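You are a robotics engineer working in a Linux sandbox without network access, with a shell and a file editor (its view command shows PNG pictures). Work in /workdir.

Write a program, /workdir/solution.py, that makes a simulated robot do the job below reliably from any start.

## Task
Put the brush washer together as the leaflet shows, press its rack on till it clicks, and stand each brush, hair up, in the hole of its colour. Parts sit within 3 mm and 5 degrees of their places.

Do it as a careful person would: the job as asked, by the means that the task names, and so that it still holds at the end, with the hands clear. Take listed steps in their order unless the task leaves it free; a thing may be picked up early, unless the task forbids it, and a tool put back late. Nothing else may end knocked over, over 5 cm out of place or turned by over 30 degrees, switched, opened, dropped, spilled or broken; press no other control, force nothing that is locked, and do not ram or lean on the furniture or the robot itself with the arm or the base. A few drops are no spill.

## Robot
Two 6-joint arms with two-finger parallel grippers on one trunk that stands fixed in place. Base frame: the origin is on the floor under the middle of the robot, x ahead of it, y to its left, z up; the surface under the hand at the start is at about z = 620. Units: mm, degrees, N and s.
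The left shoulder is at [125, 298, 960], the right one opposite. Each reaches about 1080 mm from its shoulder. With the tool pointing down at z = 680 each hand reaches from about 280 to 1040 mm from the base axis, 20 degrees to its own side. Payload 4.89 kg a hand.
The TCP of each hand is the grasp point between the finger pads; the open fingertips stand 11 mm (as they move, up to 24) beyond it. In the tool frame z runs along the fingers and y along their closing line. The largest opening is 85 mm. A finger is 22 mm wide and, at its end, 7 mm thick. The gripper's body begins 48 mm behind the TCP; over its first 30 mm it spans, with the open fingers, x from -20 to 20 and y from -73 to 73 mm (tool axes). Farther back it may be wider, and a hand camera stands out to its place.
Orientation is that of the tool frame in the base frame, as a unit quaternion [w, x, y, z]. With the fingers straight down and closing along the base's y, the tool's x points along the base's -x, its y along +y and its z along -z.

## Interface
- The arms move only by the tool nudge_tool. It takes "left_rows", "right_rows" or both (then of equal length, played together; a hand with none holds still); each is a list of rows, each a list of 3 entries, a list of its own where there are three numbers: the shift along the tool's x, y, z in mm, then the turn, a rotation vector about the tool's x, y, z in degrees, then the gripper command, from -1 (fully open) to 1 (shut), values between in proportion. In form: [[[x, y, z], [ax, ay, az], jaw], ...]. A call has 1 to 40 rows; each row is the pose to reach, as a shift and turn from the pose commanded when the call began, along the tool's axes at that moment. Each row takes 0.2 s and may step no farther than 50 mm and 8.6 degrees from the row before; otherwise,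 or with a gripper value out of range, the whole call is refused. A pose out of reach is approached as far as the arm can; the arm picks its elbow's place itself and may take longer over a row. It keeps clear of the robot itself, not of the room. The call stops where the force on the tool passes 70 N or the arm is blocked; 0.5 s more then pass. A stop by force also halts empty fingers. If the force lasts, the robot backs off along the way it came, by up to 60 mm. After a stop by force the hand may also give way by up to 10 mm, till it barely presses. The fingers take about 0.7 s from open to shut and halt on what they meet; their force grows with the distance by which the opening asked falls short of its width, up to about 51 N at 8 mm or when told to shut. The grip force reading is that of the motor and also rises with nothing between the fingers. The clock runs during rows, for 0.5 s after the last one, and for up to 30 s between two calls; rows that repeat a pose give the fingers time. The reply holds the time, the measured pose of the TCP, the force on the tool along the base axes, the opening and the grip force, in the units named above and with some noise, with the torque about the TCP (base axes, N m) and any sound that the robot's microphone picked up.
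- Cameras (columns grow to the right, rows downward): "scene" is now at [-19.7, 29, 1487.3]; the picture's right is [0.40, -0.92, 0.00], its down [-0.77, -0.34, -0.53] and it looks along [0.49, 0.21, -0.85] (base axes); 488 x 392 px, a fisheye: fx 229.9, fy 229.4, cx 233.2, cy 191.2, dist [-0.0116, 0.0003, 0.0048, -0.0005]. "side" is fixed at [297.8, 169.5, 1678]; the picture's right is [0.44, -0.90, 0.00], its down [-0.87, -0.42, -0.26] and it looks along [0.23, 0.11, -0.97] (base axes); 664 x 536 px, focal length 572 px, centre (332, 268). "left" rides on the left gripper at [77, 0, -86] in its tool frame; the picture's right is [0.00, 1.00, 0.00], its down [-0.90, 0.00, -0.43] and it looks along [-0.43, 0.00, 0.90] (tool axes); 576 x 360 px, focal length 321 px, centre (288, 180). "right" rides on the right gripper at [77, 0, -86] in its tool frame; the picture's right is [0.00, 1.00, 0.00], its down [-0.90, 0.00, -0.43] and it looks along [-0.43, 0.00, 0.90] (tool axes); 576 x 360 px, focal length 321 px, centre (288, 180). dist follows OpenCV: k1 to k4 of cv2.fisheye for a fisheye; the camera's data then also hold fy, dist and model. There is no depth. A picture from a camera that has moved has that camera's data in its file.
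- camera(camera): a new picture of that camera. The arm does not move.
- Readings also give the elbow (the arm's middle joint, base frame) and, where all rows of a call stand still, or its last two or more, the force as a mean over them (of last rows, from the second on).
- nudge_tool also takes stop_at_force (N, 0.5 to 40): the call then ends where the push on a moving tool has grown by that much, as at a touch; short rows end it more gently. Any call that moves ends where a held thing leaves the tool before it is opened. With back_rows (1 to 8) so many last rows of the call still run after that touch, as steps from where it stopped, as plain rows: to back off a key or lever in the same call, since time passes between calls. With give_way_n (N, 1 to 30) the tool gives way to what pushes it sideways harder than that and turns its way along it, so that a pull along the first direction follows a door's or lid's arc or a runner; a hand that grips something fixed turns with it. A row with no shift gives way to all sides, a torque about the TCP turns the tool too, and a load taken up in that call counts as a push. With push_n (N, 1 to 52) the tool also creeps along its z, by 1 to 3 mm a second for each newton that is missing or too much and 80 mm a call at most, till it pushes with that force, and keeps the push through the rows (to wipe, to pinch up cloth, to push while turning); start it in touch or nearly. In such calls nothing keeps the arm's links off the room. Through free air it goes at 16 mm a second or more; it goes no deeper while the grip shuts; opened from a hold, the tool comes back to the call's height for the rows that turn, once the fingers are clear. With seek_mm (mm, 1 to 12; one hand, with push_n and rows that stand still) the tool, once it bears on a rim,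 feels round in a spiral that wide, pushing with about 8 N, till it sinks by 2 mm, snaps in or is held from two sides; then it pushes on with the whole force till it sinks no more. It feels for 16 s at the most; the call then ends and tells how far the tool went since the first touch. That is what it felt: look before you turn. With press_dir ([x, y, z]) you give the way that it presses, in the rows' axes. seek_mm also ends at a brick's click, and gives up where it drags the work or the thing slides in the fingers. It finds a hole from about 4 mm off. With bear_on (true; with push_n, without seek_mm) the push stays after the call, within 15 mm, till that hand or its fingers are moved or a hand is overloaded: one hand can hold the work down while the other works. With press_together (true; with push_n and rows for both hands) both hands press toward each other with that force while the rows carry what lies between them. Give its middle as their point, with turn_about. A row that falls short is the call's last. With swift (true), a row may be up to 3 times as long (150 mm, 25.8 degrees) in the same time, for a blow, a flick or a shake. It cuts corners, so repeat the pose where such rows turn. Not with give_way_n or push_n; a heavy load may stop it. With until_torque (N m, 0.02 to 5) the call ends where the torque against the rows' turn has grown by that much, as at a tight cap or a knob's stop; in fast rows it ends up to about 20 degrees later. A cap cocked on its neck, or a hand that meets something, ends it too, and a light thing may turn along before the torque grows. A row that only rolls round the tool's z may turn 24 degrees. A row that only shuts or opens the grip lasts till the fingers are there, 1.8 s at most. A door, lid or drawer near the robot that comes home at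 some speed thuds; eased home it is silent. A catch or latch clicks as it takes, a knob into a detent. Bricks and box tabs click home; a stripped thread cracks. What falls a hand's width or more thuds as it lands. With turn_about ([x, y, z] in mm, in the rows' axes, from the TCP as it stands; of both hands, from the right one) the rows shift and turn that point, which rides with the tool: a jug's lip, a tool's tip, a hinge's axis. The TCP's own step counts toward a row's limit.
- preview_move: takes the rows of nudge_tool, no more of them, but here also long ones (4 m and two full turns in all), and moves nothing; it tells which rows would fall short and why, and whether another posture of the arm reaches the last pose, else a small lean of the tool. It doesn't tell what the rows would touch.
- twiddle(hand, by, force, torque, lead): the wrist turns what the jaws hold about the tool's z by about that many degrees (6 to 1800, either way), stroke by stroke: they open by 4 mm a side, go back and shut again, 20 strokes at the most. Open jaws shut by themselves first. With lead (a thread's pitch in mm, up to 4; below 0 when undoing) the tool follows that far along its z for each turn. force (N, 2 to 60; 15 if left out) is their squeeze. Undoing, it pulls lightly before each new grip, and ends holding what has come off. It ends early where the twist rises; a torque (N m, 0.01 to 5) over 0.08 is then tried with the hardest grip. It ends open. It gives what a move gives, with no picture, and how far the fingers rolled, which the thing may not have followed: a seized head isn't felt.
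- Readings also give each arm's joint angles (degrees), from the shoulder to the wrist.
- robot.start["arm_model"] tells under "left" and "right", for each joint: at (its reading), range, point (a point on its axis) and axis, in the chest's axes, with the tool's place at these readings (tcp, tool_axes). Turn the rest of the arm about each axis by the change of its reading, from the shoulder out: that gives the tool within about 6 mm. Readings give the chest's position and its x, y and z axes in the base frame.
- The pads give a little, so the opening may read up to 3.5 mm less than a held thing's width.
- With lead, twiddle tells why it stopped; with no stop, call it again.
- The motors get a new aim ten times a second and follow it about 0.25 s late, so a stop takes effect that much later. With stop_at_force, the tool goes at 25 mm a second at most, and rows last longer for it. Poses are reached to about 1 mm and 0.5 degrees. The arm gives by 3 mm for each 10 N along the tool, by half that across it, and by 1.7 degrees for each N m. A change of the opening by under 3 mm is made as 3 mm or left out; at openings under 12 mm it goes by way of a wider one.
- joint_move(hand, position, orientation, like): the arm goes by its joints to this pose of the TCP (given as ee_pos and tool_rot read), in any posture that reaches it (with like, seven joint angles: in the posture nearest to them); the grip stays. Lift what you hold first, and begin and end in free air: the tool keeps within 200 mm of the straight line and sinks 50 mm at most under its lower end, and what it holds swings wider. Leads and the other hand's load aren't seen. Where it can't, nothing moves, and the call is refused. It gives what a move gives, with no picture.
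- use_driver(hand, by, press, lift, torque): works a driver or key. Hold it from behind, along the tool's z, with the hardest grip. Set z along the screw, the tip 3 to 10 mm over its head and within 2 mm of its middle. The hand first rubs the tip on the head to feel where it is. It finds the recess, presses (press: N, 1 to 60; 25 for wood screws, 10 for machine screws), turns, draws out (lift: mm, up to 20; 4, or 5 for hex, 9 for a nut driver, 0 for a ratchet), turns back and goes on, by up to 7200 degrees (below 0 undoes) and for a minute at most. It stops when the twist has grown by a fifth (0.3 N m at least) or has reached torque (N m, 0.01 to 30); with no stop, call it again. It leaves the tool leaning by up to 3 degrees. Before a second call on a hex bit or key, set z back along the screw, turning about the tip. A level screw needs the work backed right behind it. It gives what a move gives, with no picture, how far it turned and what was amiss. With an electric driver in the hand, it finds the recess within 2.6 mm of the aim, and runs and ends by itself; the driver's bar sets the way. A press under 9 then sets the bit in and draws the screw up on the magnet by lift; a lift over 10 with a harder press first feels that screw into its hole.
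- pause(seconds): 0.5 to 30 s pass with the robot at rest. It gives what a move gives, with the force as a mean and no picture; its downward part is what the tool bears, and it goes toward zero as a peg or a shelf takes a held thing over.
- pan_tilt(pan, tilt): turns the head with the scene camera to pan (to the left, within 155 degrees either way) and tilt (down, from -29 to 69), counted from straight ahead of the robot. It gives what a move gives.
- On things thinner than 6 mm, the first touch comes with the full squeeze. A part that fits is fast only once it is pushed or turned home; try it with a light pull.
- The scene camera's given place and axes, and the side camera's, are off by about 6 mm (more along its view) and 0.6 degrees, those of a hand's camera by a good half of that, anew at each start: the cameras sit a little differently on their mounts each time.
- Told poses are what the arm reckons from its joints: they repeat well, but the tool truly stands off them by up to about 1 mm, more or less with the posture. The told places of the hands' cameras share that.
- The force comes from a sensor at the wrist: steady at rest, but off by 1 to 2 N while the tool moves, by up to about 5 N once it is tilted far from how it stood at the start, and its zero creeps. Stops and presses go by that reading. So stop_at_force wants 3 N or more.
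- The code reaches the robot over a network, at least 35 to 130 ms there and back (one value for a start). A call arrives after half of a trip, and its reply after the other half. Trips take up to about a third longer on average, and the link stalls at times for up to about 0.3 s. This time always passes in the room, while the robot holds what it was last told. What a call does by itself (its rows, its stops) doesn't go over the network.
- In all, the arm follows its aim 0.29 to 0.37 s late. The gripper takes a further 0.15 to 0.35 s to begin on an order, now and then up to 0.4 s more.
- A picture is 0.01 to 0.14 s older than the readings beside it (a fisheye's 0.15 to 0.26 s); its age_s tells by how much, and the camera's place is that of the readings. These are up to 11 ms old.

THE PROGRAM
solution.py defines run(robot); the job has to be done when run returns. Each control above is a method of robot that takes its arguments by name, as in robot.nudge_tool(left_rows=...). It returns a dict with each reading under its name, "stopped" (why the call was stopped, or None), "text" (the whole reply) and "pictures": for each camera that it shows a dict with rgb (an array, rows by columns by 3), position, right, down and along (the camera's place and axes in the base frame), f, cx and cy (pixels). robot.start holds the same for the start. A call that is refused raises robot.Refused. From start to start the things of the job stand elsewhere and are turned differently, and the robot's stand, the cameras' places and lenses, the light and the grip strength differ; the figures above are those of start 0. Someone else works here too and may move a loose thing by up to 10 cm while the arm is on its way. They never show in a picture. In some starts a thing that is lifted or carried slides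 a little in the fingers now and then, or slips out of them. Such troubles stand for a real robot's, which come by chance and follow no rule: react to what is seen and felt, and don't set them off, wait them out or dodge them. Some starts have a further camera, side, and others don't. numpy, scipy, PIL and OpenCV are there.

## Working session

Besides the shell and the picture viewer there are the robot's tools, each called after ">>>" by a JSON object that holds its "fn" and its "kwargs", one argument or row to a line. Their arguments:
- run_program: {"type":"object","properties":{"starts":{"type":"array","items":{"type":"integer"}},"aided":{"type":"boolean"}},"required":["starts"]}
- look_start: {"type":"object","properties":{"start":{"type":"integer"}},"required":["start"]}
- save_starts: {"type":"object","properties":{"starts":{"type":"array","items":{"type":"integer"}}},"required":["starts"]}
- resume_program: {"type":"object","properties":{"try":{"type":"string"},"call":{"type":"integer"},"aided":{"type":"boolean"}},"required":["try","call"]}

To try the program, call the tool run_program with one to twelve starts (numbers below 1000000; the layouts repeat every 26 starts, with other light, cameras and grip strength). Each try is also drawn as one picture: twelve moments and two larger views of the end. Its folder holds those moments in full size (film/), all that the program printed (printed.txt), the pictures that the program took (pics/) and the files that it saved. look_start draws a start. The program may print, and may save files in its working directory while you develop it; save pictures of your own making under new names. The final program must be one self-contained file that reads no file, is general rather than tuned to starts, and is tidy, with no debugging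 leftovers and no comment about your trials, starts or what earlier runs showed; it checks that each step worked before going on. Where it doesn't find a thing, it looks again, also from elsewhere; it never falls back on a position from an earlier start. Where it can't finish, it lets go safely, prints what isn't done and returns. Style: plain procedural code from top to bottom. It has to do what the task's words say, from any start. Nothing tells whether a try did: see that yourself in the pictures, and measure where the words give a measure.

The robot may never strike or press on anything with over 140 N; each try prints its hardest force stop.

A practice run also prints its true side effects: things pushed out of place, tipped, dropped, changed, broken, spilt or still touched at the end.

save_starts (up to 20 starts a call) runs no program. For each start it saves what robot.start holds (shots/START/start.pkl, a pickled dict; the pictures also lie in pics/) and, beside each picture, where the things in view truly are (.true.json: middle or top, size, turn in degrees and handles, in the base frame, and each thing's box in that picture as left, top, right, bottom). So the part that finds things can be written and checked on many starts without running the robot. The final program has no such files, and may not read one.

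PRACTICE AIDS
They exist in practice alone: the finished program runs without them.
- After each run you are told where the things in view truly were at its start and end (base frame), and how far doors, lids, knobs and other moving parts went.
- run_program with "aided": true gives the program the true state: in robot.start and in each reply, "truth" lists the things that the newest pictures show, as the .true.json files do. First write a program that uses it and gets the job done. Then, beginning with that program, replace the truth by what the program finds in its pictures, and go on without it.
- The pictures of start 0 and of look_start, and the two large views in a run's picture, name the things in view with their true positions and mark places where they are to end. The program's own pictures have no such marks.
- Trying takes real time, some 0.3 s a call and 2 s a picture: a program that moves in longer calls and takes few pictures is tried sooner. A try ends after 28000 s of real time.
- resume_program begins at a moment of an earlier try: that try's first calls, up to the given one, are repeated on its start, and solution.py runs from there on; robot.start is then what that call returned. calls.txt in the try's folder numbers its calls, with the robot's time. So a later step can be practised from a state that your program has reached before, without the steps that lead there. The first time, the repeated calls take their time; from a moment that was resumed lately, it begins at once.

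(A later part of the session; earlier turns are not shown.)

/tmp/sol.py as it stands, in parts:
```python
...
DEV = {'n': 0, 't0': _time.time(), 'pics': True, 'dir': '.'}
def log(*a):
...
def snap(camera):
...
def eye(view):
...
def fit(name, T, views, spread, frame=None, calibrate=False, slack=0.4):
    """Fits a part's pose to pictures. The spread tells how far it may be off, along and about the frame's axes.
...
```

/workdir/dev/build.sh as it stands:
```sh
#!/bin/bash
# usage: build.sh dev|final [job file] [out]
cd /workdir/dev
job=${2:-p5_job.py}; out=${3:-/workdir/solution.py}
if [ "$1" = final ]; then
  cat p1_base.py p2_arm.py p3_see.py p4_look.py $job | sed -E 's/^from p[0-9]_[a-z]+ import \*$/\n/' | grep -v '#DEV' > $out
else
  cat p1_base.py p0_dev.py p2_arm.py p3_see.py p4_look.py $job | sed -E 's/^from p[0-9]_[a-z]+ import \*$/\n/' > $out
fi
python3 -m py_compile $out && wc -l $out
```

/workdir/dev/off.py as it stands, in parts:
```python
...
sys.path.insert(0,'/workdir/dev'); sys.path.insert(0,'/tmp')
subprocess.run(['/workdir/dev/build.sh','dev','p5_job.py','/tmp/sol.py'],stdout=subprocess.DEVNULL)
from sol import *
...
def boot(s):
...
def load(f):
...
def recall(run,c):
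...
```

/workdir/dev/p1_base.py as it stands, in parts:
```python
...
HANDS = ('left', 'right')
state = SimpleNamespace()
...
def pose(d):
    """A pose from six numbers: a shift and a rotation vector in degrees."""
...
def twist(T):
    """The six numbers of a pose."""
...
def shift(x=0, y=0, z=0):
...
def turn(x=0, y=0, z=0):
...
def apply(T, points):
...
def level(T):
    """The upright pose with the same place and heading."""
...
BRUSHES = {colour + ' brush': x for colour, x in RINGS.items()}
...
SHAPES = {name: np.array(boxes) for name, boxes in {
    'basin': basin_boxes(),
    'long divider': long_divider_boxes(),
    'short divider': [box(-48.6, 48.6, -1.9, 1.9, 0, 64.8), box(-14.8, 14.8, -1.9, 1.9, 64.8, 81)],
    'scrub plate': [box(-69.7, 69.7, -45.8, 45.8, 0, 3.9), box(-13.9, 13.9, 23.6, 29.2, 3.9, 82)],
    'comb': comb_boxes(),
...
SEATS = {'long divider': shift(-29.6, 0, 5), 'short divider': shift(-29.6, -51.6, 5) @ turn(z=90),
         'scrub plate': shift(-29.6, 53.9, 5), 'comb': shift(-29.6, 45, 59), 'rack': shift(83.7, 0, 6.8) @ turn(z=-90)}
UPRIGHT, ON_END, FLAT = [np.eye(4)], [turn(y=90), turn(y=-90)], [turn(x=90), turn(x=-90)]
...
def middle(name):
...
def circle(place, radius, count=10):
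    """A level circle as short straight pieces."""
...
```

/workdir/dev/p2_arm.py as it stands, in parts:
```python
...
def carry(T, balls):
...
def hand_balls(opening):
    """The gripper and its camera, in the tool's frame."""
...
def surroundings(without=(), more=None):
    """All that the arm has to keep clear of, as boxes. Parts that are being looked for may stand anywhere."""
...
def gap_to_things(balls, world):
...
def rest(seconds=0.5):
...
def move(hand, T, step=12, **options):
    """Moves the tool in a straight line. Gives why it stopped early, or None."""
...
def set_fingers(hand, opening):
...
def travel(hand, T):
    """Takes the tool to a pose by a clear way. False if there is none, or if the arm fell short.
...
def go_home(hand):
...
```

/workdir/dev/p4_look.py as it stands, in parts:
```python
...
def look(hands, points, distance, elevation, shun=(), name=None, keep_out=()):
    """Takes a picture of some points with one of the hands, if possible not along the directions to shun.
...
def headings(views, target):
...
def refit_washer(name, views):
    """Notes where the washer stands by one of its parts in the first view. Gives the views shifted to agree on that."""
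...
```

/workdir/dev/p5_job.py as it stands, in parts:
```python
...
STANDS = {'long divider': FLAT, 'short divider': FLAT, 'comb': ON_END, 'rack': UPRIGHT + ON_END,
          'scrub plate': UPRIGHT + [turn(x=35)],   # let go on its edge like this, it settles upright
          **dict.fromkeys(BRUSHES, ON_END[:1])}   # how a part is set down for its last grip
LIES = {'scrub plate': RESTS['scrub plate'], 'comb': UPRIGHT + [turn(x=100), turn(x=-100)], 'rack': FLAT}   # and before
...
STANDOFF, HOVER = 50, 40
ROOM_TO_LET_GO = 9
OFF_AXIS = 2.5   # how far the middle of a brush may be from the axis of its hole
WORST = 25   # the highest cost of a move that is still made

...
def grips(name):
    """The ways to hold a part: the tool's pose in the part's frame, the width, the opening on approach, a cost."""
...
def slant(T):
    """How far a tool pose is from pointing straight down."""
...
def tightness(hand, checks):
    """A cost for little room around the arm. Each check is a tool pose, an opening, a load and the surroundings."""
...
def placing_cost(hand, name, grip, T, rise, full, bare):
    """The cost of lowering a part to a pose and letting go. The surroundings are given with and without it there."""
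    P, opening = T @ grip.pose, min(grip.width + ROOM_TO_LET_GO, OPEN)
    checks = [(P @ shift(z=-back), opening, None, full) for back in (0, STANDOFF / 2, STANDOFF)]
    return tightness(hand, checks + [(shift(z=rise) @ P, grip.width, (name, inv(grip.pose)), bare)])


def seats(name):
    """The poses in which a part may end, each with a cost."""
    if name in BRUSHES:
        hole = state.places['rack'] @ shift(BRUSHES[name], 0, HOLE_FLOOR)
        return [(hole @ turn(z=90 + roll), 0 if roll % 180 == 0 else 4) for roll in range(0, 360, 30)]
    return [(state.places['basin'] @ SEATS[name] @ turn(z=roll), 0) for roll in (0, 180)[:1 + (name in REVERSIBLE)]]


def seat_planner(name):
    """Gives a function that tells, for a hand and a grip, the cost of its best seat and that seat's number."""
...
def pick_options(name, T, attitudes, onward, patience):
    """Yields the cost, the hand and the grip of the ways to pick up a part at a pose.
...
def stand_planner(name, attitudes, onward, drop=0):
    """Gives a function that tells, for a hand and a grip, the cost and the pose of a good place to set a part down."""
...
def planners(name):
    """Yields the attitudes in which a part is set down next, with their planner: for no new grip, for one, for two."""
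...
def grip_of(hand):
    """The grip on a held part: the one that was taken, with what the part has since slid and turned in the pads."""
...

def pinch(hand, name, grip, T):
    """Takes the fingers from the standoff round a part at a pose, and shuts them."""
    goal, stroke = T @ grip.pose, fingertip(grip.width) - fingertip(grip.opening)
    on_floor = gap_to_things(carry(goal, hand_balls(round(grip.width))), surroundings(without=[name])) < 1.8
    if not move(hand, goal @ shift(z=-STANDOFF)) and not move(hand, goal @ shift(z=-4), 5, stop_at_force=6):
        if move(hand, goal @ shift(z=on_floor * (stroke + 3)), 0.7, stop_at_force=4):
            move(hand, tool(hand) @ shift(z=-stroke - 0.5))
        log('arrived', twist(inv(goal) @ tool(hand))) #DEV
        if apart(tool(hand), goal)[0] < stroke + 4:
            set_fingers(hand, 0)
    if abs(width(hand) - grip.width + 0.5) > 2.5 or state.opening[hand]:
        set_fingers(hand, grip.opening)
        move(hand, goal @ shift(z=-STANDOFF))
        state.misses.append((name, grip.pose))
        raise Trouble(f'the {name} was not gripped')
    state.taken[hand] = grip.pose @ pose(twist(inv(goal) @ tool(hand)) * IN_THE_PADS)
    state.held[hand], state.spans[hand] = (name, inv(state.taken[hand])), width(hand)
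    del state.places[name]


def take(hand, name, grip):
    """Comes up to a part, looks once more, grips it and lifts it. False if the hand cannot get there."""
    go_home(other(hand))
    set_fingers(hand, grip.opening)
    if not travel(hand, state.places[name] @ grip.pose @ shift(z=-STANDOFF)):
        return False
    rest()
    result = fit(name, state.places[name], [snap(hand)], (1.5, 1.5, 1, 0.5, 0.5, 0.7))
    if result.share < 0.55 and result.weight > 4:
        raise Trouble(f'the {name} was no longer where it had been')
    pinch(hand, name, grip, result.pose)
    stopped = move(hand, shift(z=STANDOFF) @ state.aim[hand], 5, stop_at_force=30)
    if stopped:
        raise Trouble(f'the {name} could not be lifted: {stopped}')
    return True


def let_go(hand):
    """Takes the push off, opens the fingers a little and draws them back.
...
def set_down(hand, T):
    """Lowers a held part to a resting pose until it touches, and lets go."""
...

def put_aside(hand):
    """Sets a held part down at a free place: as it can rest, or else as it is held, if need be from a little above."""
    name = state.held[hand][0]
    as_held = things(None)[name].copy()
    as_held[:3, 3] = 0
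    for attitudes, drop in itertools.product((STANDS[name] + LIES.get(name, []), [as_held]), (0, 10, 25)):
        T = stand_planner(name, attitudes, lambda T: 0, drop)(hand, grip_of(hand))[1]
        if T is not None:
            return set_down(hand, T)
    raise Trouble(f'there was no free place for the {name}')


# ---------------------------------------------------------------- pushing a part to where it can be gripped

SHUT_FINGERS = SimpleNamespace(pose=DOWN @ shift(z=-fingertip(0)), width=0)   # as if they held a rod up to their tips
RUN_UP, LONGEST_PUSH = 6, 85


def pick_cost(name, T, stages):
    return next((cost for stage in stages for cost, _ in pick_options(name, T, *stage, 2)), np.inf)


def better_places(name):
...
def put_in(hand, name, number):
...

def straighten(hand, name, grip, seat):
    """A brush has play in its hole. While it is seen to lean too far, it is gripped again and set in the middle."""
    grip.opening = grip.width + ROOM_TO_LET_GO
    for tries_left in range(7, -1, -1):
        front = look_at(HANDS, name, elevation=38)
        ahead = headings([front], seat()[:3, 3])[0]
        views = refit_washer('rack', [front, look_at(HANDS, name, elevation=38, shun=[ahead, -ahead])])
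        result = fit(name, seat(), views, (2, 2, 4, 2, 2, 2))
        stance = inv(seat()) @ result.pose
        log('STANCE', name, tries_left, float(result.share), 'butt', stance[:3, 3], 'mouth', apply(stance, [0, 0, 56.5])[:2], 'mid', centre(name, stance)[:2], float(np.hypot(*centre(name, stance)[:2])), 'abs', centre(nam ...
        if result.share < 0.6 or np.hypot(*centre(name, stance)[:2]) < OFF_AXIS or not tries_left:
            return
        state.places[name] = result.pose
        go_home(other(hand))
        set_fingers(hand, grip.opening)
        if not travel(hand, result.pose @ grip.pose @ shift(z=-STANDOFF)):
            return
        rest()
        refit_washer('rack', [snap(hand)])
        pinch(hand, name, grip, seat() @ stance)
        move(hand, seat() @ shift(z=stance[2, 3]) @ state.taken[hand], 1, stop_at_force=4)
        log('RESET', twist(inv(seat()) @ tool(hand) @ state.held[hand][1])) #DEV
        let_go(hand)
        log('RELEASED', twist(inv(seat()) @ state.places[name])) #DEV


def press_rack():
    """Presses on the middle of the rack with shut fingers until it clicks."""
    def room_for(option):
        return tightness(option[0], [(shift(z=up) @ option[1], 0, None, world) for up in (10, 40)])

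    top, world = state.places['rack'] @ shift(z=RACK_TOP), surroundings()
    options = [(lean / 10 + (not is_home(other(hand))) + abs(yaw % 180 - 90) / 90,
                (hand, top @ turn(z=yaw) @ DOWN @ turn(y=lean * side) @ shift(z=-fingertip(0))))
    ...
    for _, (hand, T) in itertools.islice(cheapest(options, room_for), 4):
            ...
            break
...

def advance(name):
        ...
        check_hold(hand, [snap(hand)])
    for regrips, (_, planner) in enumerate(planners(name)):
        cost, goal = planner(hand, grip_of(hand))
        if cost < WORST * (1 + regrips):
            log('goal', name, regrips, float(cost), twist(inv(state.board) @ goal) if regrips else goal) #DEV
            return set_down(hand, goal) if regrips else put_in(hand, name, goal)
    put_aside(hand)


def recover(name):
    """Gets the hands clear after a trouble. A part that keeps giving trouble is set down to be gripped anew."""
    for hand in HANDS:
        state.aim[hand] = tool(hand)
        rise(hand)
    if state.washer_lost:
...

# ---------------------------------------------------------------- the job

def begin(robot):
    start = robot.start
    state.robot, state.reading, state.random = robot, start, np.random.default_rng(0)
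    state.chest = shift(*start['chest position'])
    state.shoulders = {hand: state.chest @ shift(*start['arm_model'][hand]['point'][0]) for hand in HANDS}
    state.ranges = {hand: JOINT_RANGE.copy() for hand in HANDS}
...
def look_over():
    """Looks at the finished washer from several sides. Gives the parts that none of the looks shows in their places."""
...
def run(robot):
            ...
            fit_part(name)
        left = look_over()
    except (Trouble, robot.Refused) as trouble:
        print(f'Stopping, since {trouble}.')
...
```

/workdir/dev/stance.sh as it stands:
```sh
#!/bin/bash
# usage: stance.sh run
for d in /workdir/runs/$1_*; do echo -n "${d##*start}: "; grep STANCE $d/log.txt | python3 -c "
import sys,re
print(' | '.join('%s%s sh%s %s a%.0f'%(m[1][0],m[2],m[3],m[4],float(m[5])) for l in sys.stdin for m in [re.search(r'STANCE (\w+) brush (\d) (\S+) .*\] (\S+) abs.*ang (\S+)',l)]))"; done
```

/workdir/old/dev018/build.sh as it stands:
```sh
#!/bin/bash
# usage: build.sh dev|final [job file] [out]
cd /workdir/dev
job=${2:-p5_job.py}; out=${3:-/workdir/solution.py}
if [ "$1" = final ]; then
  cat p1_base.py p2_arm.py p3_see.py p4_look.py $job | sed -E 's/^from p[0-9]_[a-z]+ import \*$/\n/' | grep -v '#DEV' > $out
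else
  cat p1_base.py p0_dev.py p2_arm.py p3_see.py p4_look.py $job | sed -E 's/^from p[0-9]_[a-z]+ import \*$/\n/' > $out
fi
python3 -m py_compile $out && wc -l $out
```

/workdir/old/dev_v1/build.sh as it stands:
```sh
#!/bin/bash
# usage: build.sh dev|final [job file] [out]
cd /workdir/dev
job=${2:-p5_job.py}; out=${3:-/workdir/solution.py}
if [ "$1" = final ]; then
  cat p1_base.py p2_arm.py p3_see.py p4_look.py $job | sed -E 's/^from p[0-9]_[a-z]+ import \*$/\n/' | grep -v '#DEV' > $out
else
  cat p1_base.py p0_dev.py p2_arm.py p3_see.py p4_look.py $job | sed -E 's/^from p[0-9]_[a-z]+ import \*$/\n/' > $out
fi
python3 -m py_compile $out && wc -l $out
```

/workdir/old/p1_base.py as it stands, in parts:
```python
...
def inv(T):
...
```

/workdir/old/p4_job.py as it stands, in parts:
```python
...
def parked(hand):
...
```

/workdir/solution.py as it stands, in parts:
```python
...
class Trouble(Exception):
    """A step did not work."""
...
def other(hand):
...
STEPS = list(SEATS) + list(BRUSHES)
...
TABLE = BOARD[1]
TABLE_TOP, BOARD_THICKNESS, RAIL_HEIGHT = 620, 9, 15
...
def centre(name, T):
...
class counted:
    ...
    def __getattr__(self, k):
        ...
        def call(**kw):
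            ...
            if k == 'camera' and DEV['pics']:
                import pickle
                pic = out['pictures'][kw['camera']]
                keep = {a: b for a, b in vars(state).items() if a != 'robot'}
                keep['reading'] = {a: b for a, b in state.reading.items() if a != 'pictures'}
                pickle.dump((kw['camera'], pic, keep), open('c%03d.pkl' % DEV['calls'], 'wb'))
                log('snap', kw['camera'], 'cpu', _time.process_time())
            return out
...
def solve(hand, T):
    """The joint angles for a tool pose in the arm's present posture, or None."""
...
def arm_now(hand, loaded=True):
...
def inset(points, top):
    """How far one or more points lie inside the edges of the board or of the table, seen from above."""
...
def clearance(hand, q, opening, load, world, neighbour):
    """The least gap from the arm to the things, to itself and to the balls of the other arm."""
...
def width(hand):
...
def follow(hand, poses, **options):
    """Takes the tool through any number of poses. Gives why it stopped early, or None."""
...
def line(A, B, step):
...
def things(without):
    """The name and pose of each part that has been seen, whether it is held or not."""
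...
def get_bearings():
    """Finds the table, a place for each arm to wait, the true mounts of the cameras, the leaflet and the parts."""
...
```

```bash
cd /workdir/dev && ls ../runs/042_start357/c2*.pkl | head -4; cat > /tmp/d1.py <<'E'
import sys; sys.path.insert(0,'/workdir/dev')
from off import *
boot(19)
recall('042_start357',208)
hand,name='left','short divider'
g=grip_of(hand); print(twist(g.pose), g.width)
T=state.places['basin']@SEATS[name]
for back in (0,25,50):
    for op in (g.width,g.width+9):
        print(back,op,gap_to_things(carry(g.pose@shift(z=-back),hand_balls(round(op))),[(np.eye(4),SHAPES[name])]))
g0=min(grips(name),key=lambda q:np.abs(twist(inv(q.pose)@g.pose)).sum()); print('planned',twist(g0.pose),gap_to_things(carry(g0.pose,hand_balls(39)),[(np.eye(4),SHAPES[name])]))
print(seat_planner(name)(hand,g), seat_planner(name)(hand,g0))
E
python3 /tmp/d1.py; sed -n '/^def surroundings/,/^def /p' p2_arm.py; sed -n '/^def gap_to_things/,/^def /p' p2_arm.py p1_base.py
```

```text
../runs/042_start357/c200.pkl
../runs/042_start357/c206.pkl
../runs/042_start357/c208.pkl
../runs/042_start357/c210.pkl
[ -0.    20.53  76.81  94.92 -94.92  48.23] 30.0
def surroundings(without=(), more=None):
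    """All that the arm has to keep clear of, as boxes. Parts that are being looked for may stand anywhere."""
    places = {name: T for name, T in {**state.places, **(more or {})}.items() if name not in without}
    solids = [(state.board, BOARD), (state.board, ROOM), (state.board @ LAMP_PLACE, LAMP), (state.chest, TRUNK)]
    solids += leaflet_solids() + [(T, SHAPES[name]) for name, T in places.items()]
    if state.searching:
        solids.append((state.board, np.array([box(-210, 250, -500, 500, 0, 90)])))
    frames = np.array([inv(T @ shift(*b.mean(0))) for T, boxes in solids for b in boxes])
    halves = np.concatenate([(boxes[:, 1] - boxes[:, 0]) / 2 for _, boxes in solids])
    return frames[:, :3].reshape(-1, 4).T, halves


def inset(points, top):
def gap_to_things(balls, world):
    frames, halves = world
    outside = np.abs((balls[:, :3] @ frames[:3] + frames[3]).reshape(len(balls), -1, 3)) - halves
    beyond = np.maximum(outside, 0)
    distance = np.sqrt(np.einsum('ijk,ijk->ij', beyond, beyond).min(1))
    inside = distance == 0
    distance[inside] = outside[inside].max(2).min(1)
    return (distance - balls[:, 3]).min()


def gap_between(a, b):Traceback (most recent call last):
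  File "/tmp/d1.py", line 10, in <module>
    print(back,op,gap_to_things(carry(g.pose@shift(z=-back),hand_balls(round(op))),[(np.eye(4),SHAPES[name])]))
                  ~~~~~~~~~~~~~^^^^^^^^^^^^^^^^^^^^^^^^^^^^^^^^^^^^^^^^^^^^^^^^^^^^^^^^^^^^^^^^^^^^^^^^^^^^^^^
  File "/tmp/sol.py", line 429, in gap_to_things
    frames, halves = world
    ^^^^^^^^^^^^^^
ValueError: not enough values to unpack (expected 2, got 1)
```

```bash
cd /workdir/dev && cat > /tmp/d1.py <<'E'
import sys; sys.path.insert(0,'/workdir/dev')
from off import *
boot(19)
recall('042_start357',208)
hand,name='left','short divider'
g=grip_of(hand)
T=shift(300,0,1300); W=surroundings(more={name:T})
g0=min(grips(name),key=lambda q:np.abs(twist(inv(q.pose)@g.pose)).sum())
for lab,G in (('now',g.pose),('picked',pose(np.array([0,24.03,78.86,94.83,-94.83,48.32]))),('near',g0.pose)):
    print(lab,[round(gap_to_things(carry(T@G@shift(z=-back),hand_balls(39)),W),2) for back in (0,25,50)], seat_planner(name)(hand,SimpleNamespace(pose=G,width=30)), [round(s(hand,SimpleNamespace(pose=G,width=30))[0],1) for _,s in planners(name)])
E
python3 /tmp/d1.py; sed -n '/^def hand_balls/,/^def /p' p2_arm.py
```

```text
now [np.float64(-0.39), np.float64(16.25), np.float64(40.37)] (inf, None) [inf, inf]
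picked [np.float64(3.58), np.float64(20.11), np.float64(44.43)] (np.float64(2.085656397829435), 1) [np.float64(2.1), np.float64(24.9)]
near [np.float64(-0.2), np.float64(16.41), np.float64(40.48)] (inf, None) [inf, inf]
def hand_balls(opening):
    """The gripper and its camera, in the tool's frame."""
    h, tip = opening / 2, fingertip(opening)
    knuckle = (h + 25.7, tip - 51)
    finger = [rod((x, h + 3.75, tip - 3.75), (x, h + 3.75, tip - 34), 3.75)[::2] for x in (-7.3, 0, 7.3)]
    finger += [[[x, h + y, tip - 0.5, 0.5] for x in (-10, 10) for y in (0.5, 6.5)],
               rod((0, h + 7, tip - 15), (0, h + 12, tip - 40), 7)]
    finger += [rod((x, h + 7.7, tip - 44), (x, 13, -77), 8) for x in (-12, 12)]
    finger += [rod((0, h + 12, tip - 46), (0, *knuckle), 11),
               rod((0, *knuckle), (0, 55 + opening / 12, -63 - opening / 3.5), 13)]
    finger = np.concatenate(finger)
    body = [rod((0, -25, -69), (0, 25, -69), 22), rod((0, 0, -112), (0, 0, -140), 44),
            [CAMERA, [50, 0, -125, 22]]]
    return np.concatenate([finger, finger * [1, -1, 1, 1], *body])


@lru_cache(None)
def part_balls(name):
```

```bash
cd /workdir && python3 - <<'E'
p='dev/p5_job.py'; s=open(p).read()
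old="""    checks = [(P @ shift(z=-back), opening, None, full) for back in (0, STANDOFF / 2, STANDOFF)]
    return tightness(hand, checks + [(shift(z=rise) @ P, grip.width, (name, inv(grip.pose)), bare)])
"""
new="""    checks = [(P @ shift(z=-back), opening, None, full if back else bare) for back in (0, STANDOFF / 2, STANDOFF)]
    return tightness(hand, checks + [(shift(z=rise) @ P, grip.width, (name, inv(grip.pose)), bare)])
"""
assert old in s; s=s.replace(old,new)
a=s.index('def put_aside(hand):'); b=s.index('# ---------------------------------------------------------------- pushing a part')
s=s[:a]+'''def put_aside(hand):
    """Sets a held part down at a free place: as it can rest, or else as it is held, if need be from a little above.

    If no free place can be reached, it is lowered where it is until it touches.
    """
    name = state.held[hand][0]
    as_held, here = things(None)[name].copy(), centre(name, things(None)[name])
    as_held[:3, 3] = 0
    for attitudes, drop in itertools.product((STANDS[name] + LIES.get(name, []), [as_held]), (0, 10, 25)):
        T = stand_planner(name, attitudes, lambda T: 0, drop)(hand, grip_of(hand))[1]
        if T is not None:
            return set_down(hand, T)
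    if inset(here, TABLE) < 20:
        raise Trouble(f'there was no free place for the {name}')
    scene = (width(hand), None, surroundings(), arm_now(other(hand)))
    poses = line(state.aim[hand], shift(z=TABLE_TOP - here[2]) @ state.aim[hand], 2)
    poses = list(itertools.takewhile(lambda T: clearance(hand, solve(hand, T), *scene) > 0, poses))
    follow(hand, poses, stop_at_force=4)
    let_go(hand)


'''+s[b:]
open(p,'w').write(s)
E
cat > dev/mk_resume.py <<'E'
"""usage: mk_resume.py pickle [extra python line]: builds solution.py that goes on from a saved state"""
import sys,subprocess
s=open('/workdir/dev/p5_job.py').read()
s=s.replace("    begin(robot)\n    try:\n        get_bearings()\n        for name in STEPS:\n",
 f"    import pickle\n    vars(state).update(pickle.load(open({sys.argv[1]!r}, 'rb'))[2]); state.robot = robot\n    try:\n        {sys.argv[2] if sys.argv[2:] else 'pass'}\n        for name in [n for n in STEPS if n not in state.done]:\n")
assert 'import pickle' in s
open('/workdir/dev/x_resume.py','w').write(s)
subprocess.run(['/workdir/dev/build.sh','dev','x_resume.py'])
E
python3 /tmp/d1.py; python3 dev/mk_resume.py /workdir/runs/042_start357/c206.pkl
```

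```text
now [np.float64(-0.39), np.float64(16.25), np.float64(40.37)] (inf, None) [inf, inf]
picked [np.float64(3.58), np.float64(20.11), np.float64(44.43)] (np.float64(2.085656397829435), 1) [np.float64(2.1), np.float64(24.2)]
near [np.float64(-0.2), np.float64(16.41), np.float64(40.48)] (inf, None) [inf, inf]
2049 /workdir/solution.py
```

>>> {"fn": "resume_program", "kwargs": {
  "try": "042_start357",
  "call": 206
}}

```text
start 357: the program ran to its end; ended at 1546 s after 389 calls; force stops 0; side effects: none; picture: runs/043_start357/film.png
truly, at the start (base frame, mm): long divider middle [301.0, 714.0, 672.0], turned -135.0 degrees; short divider middle [241.0, 653.0, 672.0], turned -45.0 degrees; scrub plate middle [68.0, 710.0, 670.0], turned -53.0 degrees; wiper comb middle [228.0, 479.0, 644.0], turned 46.0 degrees; flat wash brush middle [583.0, 273.0, 649.0], turned -45.0 degrees; stippling brush middle [540.0, 317.0, 649.0], turned -45.0 degrees; pointed brush middle [626.0, 231.0, 649.0], turned -45.0 degrees; brush rack middle [785.0, 381.0, 643.0], turned -27.0 degrees
truly, at the end (base frame, mm): long divider middle [398.0, 463.0, 674.0], turned -44.0 degrees; short divider middle [201.0, 770.0, 631.0], turned 105.0 degrees; scrub plate middle [69.0, 710.0, 670.0], turned -53.0 degrees; wiper comb middle [228.0, 479.0, 644.0], turned 46.0 degrees; flat wash brush middle [583.0, 273.0, 649.0], turned -45.0 degrees; stippling brush middle [540.0, 317.0, 649.0], turned -45.0 degrees; pointed brush middle [626.0, 231.0, 649.0], turned -45.0 degrees; brush rack middle [785.0, 382.0, 643.0], turned -27.0 degrees; dryer switch middle [565.0, -733.0, 798.0], slid to 0.0 (shut 0.0, open 12.0); hair dryer middle [548.0, -773.0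, 778.0], turned -135.0 degrees
truly, parts that move: top plan chest drawer slides from 0 (shut) to 613 (open) mm: 0 at the start, 0 to 0 on the way, 0 at the end; second plan chest drawer slides from 0 (shut) to 613 (open) mm: 0 at the start, 0 to 0 on the way, 0 at the end; third plan chest drawer slides from 0 (shut) to 613 (open) mm: 0 at the start, 0 to 0 on the way, 0 at the end; dryer switch slides from 0 (shut) to 12 (open) mm: 0 at the start, 0 to 0 on the way, 0 at the end
Trying again, since the short divider slipped out of the fingers.
Stopping, since the short divider could not be put in its place.
Not in place: short divider, scrub plate, comb, rack, red brush, yellow brush, green brush.
```

```bash
cd /workdir && grep -E "TROUBLE|pick|goal|arrived|no way|push|stood" runs/043_start357/log.txt | cut -c1-120 | head -16; cat > /tmp/d2.py <<'E'
import sys; sys.path.insert(0,'/workdir/dev')
from off import *
boot(19)
recall('042_start357',208)
hand,name='left','short divider'
g=grip_of(hand); bare=surroundings(without=[name])
for lab,G in (('now',g.pose),('picked',pose(np.array([0,24.03,78.86,94.83,-94.83,48.32])))):
  for n,(seat,_) in enumerate(seats(name)):
    P=seat@G; full=surroundings(more={name:seat})
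    print(lab,n,'slant',round(slant(P)),[round(float(clearance(hand,solve(hand,T),o,l,w,state.parked['right'])),1) for T,o,l,w in [(P,39,None,bare),(P@shift(z=-25),39,None,full),(P@shift(z=-50),39,None,full),(shift(z=105)@P,30,(name,inv(G)),bare)]], round(float(gap_to_things(carry(P,hand_balls(39)),bare)),1), round(float(gap_to_things(carry(P,hand_balls(34)),bare)),1))
E
python3 /tmp/d2.py
```

```text
 649.5 c6 stood [ 0.55 -9.5  -0.11 -0.07 -0.26 -0.18]
 670.9 c16 pick short divider left 21.03 [  0.    24.03  78.86  94.83 -94.83  48.32] 48
 690.2 c23 arrived [-0.45 -0.09  5.24  0.09 -0.06  0.04]
 708.0 c31 stood [-0.18 -9.64  0.38 -0.1  -0.21  0.14]
 729.4 c41 pick short divider left 20.77 [  0.    24.03  78.86  94.83 -94.83  48.32] 48
 748.7 c48 arrived [-0.34 -0.1   5.53 -0.15  0.04 -0.22]
 766.5 c56 stood [ 0.38 -9.77  0.38 -0.06 -0.11  0.01]
 787.9 c66 pick short divider left 20.94 [  0.    24.03  78.86  94.83 -94.83  48.32] 48
 807.2 c73 arrived [ 0.53  0.4   4.49 -0.01  0.1  -0.1 ]
 825.5 c81 stood [ 0.2  -9.76 -0.23 -0.02 -0.07  0.04]
 846.8 c91 pick short divider left 20.87 [  0.    24.03  78.86  94.83 -94.83  48.32] 48
 866.1 c98 arrived [-0.33  0.34  5.47 -0.16  0.17 -0.19]
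 883.7 c106 stood [-0.4  -9.5   0.7   0.05  0.15  0.01]
 905.1 c116 pick short divider left 21.09 [  0.    24.03  78.86  94.83 -94.83  48.32] 48
 924.3 c123 arrived [ 0.34 -0.22  4.37 -0.13  0.    0.01]
 942.3 c131 stood [ 0.41 -9.49  0.44  0.02 -0.17  0.09]
now 0 slant 54 [-28.2, -42.3, -35.9, 0.6] -0.9 -0.1
now 1 slant 54 [-0.4, 16.2, 23.4, 16.8] -0.4 0.4
picked 0 slant 54 [-29.9, -45.3, -36.2, 0.6] 1.0 1.6
picked 1 slant 54 [1.5, 17.2, 23.9, 16.8] 1.5 2.1
```

```bash
cd /workdir && python3 - <<'E'
p='dev/p5_job.py'; s=open(p).read()
a=s.index("    for regrips, (_, planner) in enumerate(planners(name)):\n        cost, goal"); b=s.index('def recover(name):')
s=s[:a]+'''    for regrips, (_, planner) in enumerate(planners(name)):
        for slack in (0, 5):   # a finger may touch down this much before the part, which then drops the rest
            grip = grip_of(hand)
            grip.pose = grip.pose @ shift(z=-slack)
            cost, goal = planner(hand, grip)
            if cost < WORST * (1 + regrips):
                log('goal', name, regrips, slack, float(cost), twist(inv(state.board) @ goal) if regrips else goal) #DEV
                return set_down(hand, goal) if regrips else put_in(hand, name, goal)
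    state.misses.append((name, state.taken[hand]))
    put_aside(hand)


'''+s[b:]
open(p,'w').write(s)
E
python3 dev/mk_resume.py /workdir/runs/042_start357/c206.pkl
```

```text
2053 /workdir/solution.py
```

>>> {"fn": "resume_program", "kwargs": {
  "try": "042_start357",
  "call": 206
}}

```text
start 357: the program ran to its end; ended at 2334 s after 536 calls; force stops 0; side effects: none; picture: runs/044_start357/film.png
truly, at the start (base frame, mm): long divider middle [301.0, 714.0, 672.0], turned -135.0 degrees; short divider middle [241.0, 653.0, 672.0], turned -45.0 degrees; scrub plate middle [68.0, 710.0, 670.0], turned -53.0 degrees; wiper comb middle [228.0, 479.0, 644.0], turned 46.0 degrees; flat wash brush middle [583.0, 273.0, 649.0], turned -45.0 degrees; stippling brush middle [540.0, 317.0, 649.0], turned -45.0 degrees; pointed brush middle [626.0, 231.0, 649.0], turned -45.0 degrees; brush rack middle [785.0, 381.0, 643.0], turned -27.0 degrees
truly, at the end (base frame, mm): long divider middle [398.0, 463.0, 674.0], turned -44.0 degrees; short divider middle [433.0, 429.0, 674.0], turned -44.0 degrees; scrub plate middle [357.0, 502.0, 675.0], turned -44.0 degrees; wiper comb middle [364.0, 496.0, 702.0], turned -44.0 degrees; flat wash brush middle [438.0, 582.0, 740.0], turned 57.0 degrees; stippling brush middle [480.0, 547.0, 739.0], turned -55.0 degrees; pointed brush middle [512.0, 509.0, 740.0], turned -33.0 degrees; brush rack middle [475.0, 546.0, 667.0], turned -44.0 degrees; dryer switch middle [565.0, -733.0, 798.0], slid to 0.0 (shut 0.0, open 12.0); hair dryer middle [548.0, -773.0, 778.0], turned -135.0 degrees
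truly, parts that move: top plan chest drawer slides from 0 (shut) to 613 (open) mm: 0 at the start, 0 to 0 on the way, 0 at the end; second plan chest drawer slides from 0 (shut) to 613 (open) mm: 0 at the start, 0 to 0 on the way, 0 at the end; third plan chest drawer slides from 0 (shut) to 613 (open) mm: 0 at the start, 0 to 0 on the way, 0 at the end; dryer switch slides from 0 (shut) to 12 (open) mm: 0 at the start, 0 to 0 on the way, 0 at the end
Trying again, since the rack slipped out of the fingers.
Trying again, since the rack slipped out of the fingers.
Trying again, since the rack slipped out of the fingers.
The washer is assembled and the brushes stand in it.
```

```bash
cd /workdir; dev/stance.sh 044; awk '/===== yellow/{f=1} /===== green/{f=0} f' runs/044_start357/log.txt | grep -E "TROUBLE|pick|goal|STANCE|left yellow brush [01]|inspect|seated|no way|RELEASED|hold " | cut -c1-150 | tail -14; grep -E "TROUBLE|pick rack|goal rack" runs/044_start357/log.txt | cut -c1-120
```

```text
357: r7 sh0.99 1.75 a88 | y7 sh0.91 3.57 a102 | g7 sh0.98 0.66 a60
2008.8 c421 seated? yellow brush [-217.77 -202.8     7.89   -1.63   92.06    1.63]
2018.2 c424 inspect yellow brush 1 1.00 [-129.66 -208.6    20.64    0.01   90.65   -0.02]
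2034.3 c428 inspect yellow brush 2 1.00 [-129.9  -209.03   19.9    -0.19   90.24    0.16]
2034.3 c428 seated? yellow brush [-218.02 -201.93    7.1     0.57   90.35   -0.56]
2034.3 c428 pick yellow brush left 6.87 [ -9.55   0.   104.55   0.   135.     0.  ] 28.50
2059.1 c438 goal yellow brush 0 0 1.51 0
2092.6 c447 hold yellow brush [-0.03  0.08  0.86  0.08  0.32 -0.08]
2097.1 c452 hold yellow brush [ 0.06  0.1  -1.07  0.06  0.18 -0.07]
2110.5 c456 seated [-0.59 -0.19  0.   -0.26 -0.05 -0.17]
2116.3 c460 RELEASED [-0.77 -0.13  0.97 -0.3   0.13 -0.24]
2117.3 c463 left yellow brush 0.97 27.48
2156.6 c474 STANCE yellow brush 7 0.91 butt [0.59 0.16 0.03] mouth [-0.96  1.75] mid [-2.08  2.9 ] 3.57 abs [471.91 544.13 743.12] rack [475.82 543.92
2166.6 c476 seated? yellow brush [ 0.59  0.16  0.03 -1.61 -1.57  0.  ]
1105.4 c166 pick rack left 15.49 [-5.33  5.33 31.   84.92 35.18 35.18] 80
1149.2 c177 goal rack 1 0 10.49 [ 156.   -275.     75.   -127.28    0.    127.28]
1163.7 c178 TROUBLE the rack slipped out of the fingers
1223.3 c195 pick rack left 17.02 [  4.43   6.1   31.    86.76 -28.19 -28.19] 80
1261.7 c204 TROUBLE the rack slipped out of the fingers
1318.8 c221 pick rack left 17.42 [  4.43   6.1   31.    86.76 -28.19 -28.19] 80
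1356.3 c232 goal rack 1 0 10.75 [ 156. -325.   75.   -0.  -90.    0.]
1371.5 c233 TROUBLE the rack slipped out of the fingers
1672.6 c301 pick rack left 20.07 [-58.78  -9.33  31.    34.65 106.65 106.65] 71
1701.6 c311 goal rack 1 0 12.47 [ 156.   -250.     75.   -127.28    0.    127.28]
1760.2 c328 pick rack left 10.33 [ -1.29   0.    68.49   0.   144.     0.  ] 52
1790.9 c339 goal rack 0 0 1.20 0
```

```bash
cd /workdir && awk '$1>=2117 && $1<=2180' runs/044_start357/log.txt | cut -c1-190 | sed 's/nudge //; s/stop_at_force/saf/' | grep -vE "snap|way " | head -18; sed -n '/^def find_way/,/^def /p' dev/p2_arm.py
```

```text
2117.3 c463   fit 266 rack 2 share 0.98 w 63 x [ 0.2   0.05  0.26  0.04  0.02 -0.05] at [472.59 543.15 639.65   0.15  -0.22 -44.4 ]
2117.3 c463 washer rack 0.98 62.62
2117.3 c463   fit 267 yellow brush 2 share 0.97 w 27 x [-2.75  2.57  0.02 -1.84 -1.44  0.01] at [472.57 542.62 645.02  -1.26  -2.33  45.65]
2117.3 c463 left yellow brush 0.97 27.48
2128.8 c464 left 40 {} off 1.90 0.30 [-1.1  0.7  1.2] 19.20 [-43.  14. 141. 197. 100.  10.] 
2133.8 c465 left 21 {} off 0.40 0.20 [-0.5  1.9  0. ] 19.20 [-88.  10. 110. 120.  90. -88.] 
2136.9 c466 right 7 {} off 0.70 0.30 [1.9 1.4 0.3] 85.00 [ 50.  70.  31. 123.  62. -50.] 
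2138.0 c467 look right yellow brush 240
2147.0 c469 right 40 {} off 1.80 0.30 [ 0.5  1.2 -0.4] 85.00 [-23. -13. 118. 105.  89. -26.] 
2149.1 c470 right 2 {} off 1.90 0.40 [ 1.1  1.3 -0.3] 85.00 [-25. -15. 120. 105.  90. -25.] 
2153.4 c471 left 18 {} off 1.00 0.40 [-1.5  1.5  1. ] 19.20 [-38.  -3. 136. 137.  86. -38.] 
2155.6 c472 left 3 {} off 0.60 0.20 [-1.2  1.9  1. ] 85.00 [-38.  -3. 136. 137.  86. -38.] 
2156.6 c473 look left yellow brush 240
2156.6 c474   fit 268 rack 2 share 0.98 w 108 x [1.82 2.79 0.47 0.06 0.12 0.03] at [475.76 543.93 640.15   0.25  -0.13 -44.37]
2156.6 c474 washer rack 0.98 107.89
2156.6 c474   fit 269 yellow brush 2 share 0.91 w 22 x [-2.08  2.9  -0.06 -1.61 -1.57 -0.  ] at [476.1  544.43 645.71  -0.81  -2.4   45.62]
2156.6 c474 STANCE yellow brush 7 0.91 butt [0.59 0.16 0.03] mouth [-0.96  1.75] mid [-2.08  2.9 ] 3.57 abs [471.91 544.13 743.12] rack [475.82 543.92] ang 102.26
2159.0 c475 left 3 {} off 0.40 0.20 [-1.2  1.9  0.9] 19.20 [-38.  -3. 136. 137.  86. -38.] 
def find_way(hand, goal):
    """A clear way to these joint angles, as its corners, or None. It may be tight only near its ends.

    If it can, it keeps a load low and well over the table.
    """
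    start, load = joints(hand), state.held[hand]
    scene = (width(hand), load, surroundings(), arm_now(other(hand)))
    ends = [(chain(hand, q)[1], clearance(hand, q, *scene) - 2) for q in (start, goal)]

    def risk(T):
        place = centre(load[0], T @ load[1])
        return np.array([max(-inset(place, TABLE), -150), max(place[2] - TABLE_TOP, 150) / 3])

    def is_clear(q):
        T = chain(hand, q)[1]
        if load and (risk(T) > np.maximum(*(risk(end) for end, _ in ends)) + leeway).any():
            return False
        need = min([22] + [gap + 0.1 * np.linalg.norm(T[:3, 3] - end[:3, 3]) for end, gap in ends])
        same = q if np.abs(q - start).max() < 10 else solve(hand, T)
        return same is not None and np.abs(same - q).max() < 1 and clearance(hand, q, *scene) >= need

    def is_open(way):
        return all(map(is_clear, way[1:])) and all(map(is_clear, state.random.permutation(
            np.concatenate([joint_line(hand, a, b, 20) for a, b in zip(way, way[1:])]))))

    for leeway in (25, 70, np.inf) if load else [np.inf]:
        way = next(filter(is_open, ways(hand, start, goal)), None) or grown_way(hand, start, goal, is_open)
        if way:
            log('way', hand, len(way), leeway) if load else None #DEV
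            return way
    return None


def choose_home(hand):
```

```bash
cd /workdir && grep -n -A4 " c475 " runs/044_start357/log.txt | cut -c1-330 | tail -4; awk '/===== green/{f=1} f' runs/044_start357/log.txt | grep -E "stopped|heard|pick|over|no way|look|goal" | cut -c1-200 | sed 's/nudge //; s/stop_at_force/saf/' | head -16
```

```text
978-2166.6 c476 nudge left 35 {} off 18.30 0.00 [-2.6  1.   2.1] 19.20 [-24.  47. 157. 249. 104.  16.] left hand out of reach, approached as far as the arm can: row 34 (row 34: the arm would meet the robot's body; short by 19.0 mm and 0.0 degrees)
979-2166.6 c476 seated? yellow brush [ 0.59  0.16  0.03 -1.61 -1.57  0.  ]
980-2166.6 c476 ===== green brush
981-2166.6 c476 seated? green brush [-218.21 -273.15    7.72    0.15   90.08   -0.1 ]
2178.2 c479 look left green brush 240
2194.2 c483 look left green brush 240
2194.2 c484 pick green brush left 6.36 [ -9.55   0.   104.55   0.   135.     0.  ] 28.50
2218.2 c494 goal green brush 0 0 0.89 0
2254.6 c499 look right green brush 270
2274.3 c512 left 33 {'saf': 6} off 11.00 0.20 [-2.2  1.2  2.2] 10.50 [-17.  51. 145. 238. 110.  21.] stopped in row 22 (left hand): the force on the tool changed by as much as was aske
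2294.2 c522 look right green brush 240
2300.7 c525 look right green brush 240
2319.7 c531 look left basin 380
2319.7 c532 over [('lon', 0.92, 34), ('sho', 1.0, 18), ('scr', 0.96, 37), ('com', 0.9, 49), ('rac', 0.95, 47), ('red', 0.23, 2), ('yel', 0.39, 7), ('gre', 0.93, 6)]
2329.3 c534 look left basin 380
2329.3 c535 over [('red', 0.92, 7), ('yel', 0.91, 7)]
```

```bash
cd /workdir && python3 - <<'E'
p='dev/p5_job.py'; s=open(p).read()
a=s.index('def straighten(hand, name, grip, seat):'); b=s.index('def press_rack():')
s=s[:a]+s[b:]
s=s.replace("""        if name in BRUSHES:
            straighten(hand, name, grip, seat)
""","")
s=s.replace("""    grip = grip_of(hand)
    let_go(hand)
    log('RELEASED', twist(inv(seat()) @ state.places[name])) #DEV
""","""    let_go(hand)
""")
s=s.replace("OFF_AXIS = 2.5   # how far the middle of a brush may be from the axis of its hole\n","")
mark="# ---------------------------------------------------------------- the job\n"
s=s.replace(mark,'''# ---------------------------------------------------------------- setting the brushes upright

OFF_AXIS = 2.5   # how far the middle of a brush may be from the axis of its hole


def leaning_brushes():
    """Looks at the brushes from two sides. Gives those that lean too far."""
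    rings = np.concatenate([circle([0, 0, z], 10, 6)[:, 0] for z in (60, 100)])
    points, views, shun = np.concatenate([apply(state.places[name], rings) for name in BRUSHES]), [], []
    for _ in range(2):
        views.append(look(HANDS, points, 250, 38, shun))
        if views[-1] is None:
            raise Trouble('there was no place from which to see the brushes')
        shun = [side * headings(views, points.mean(0))[0] for side in (-1, 1)]
    views, found = refit_washer('rack', views), []
    for name in BRUSHES:
        seat = seats(name)[0][0]
        result = fit(name, seat, views, (2, 2, 4, 2, 2, 2))
        log('STANCE', name, 0, float(result.share), centre(name, inv(seat) @ result.pose)[:2], float(np.hypot(*centre(name, inv(seat) @ result.pose)[:2])), 'abs', round(result.weight), 'ang', float(np.degrees(np.arccos(np.dot(*headings(views, points.mean(0))))))) #DEV
        if result.share > 0.6:
            state.places[name] = result.pose
            if np.hypot(*centre(name, inv(seat) @ result.pose)[:2]) > OFF_AXIS:
                found.append(name)
    return found


def recentre(name):
    """Grips a brush in its hole, from whichever side can be reached, and sets it upright in the middle."""
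    for _ in range(6):
        options = pick_options(name, state.places[name], ON_END, lambda hand, grip: [0], 10)
        for _, (hand, grip) in itertools.islice(options, 2):
            log('pick', name, hand, float(_), twist(grip.pose), grip.opening) #DEV
            if come_up(hand, name, grip):
                refit_washer('rack', [snap(hand)])
                T, seat = state.places[name], seats(name)[0][0]
                pinch(hand, name, grip, T)
                move(hand, shift(*(seat - T)[:2, 3]) @ level(T) @ state.taken[hand], 1, stop_at_force=4)
                return let_go(hand)
        state.places[name] = state.places[name] @ turn(z=30)
    raise Trouble(f'the {name} could not be reached in its hole')


def straighten_brushes():
    """The brushes have play in their holes. Sets them upright until none is seen to lean too far."""
    state.troubles = 0
    for _ in range(10):
        try:
            names = leaning_brushes()
            if not names:
                return
            for name in state.random.permutation(names).tolist():
                recentre(name)
        except (Trouble, state.robot.Refused) as trouble:
            print(f'Trying again, since {trouble}.')
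            log('TROUBLE', trouble) #DEV
            state.troubles += 1
            for name in BRUSHES:
                state.places.setdefault(name, seats(name)[0][0])
            recover(None)
    print('A brush may still lean in its hole.')


'''+mark)
old=s[s.index('def take(hand, name, grip):'):s.index("    result = fit(name, state.places[name], [snap(hand)], (1.5, 1.5, 1, 0.5, 0.5, 0.7))")]
s=s.replace(old,'''def take(hand, name, grip):
    """Comes up to a part, looks once more, grips it and lifts it. False if the hand cannot get there."""
    if not come_up(hand, name, grip):
        return False
''')
s=s.replace('def pinch(hand, name, grip, T):','''def come_up(hand, name, grip):
    """Brings the open fingers to rest at the standoff before a part. False if they cannot get there."""
    go_home(other(hand))
    set_fingers(hand, grip.opening)
    if not travel(hand, state.places[name] @ grip.pose @ shift(z=-STANDOFF)):
        return False
    rest()
    return True


def pinch(hand, name, grip, T):''')
s=s.replace("        left = look_over()\n","        straighten_brushes()\n        left = look_over()\n")
open(p,'w').write(s)
E
grep -n "RELEASED\|straighten" dev/p5_job.py | cut -c1-100; dev/build.sh dev
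```

```text
712:def straighten_brushes():
784:        straighten_brushes()
2091 /workdir/solution.py
```

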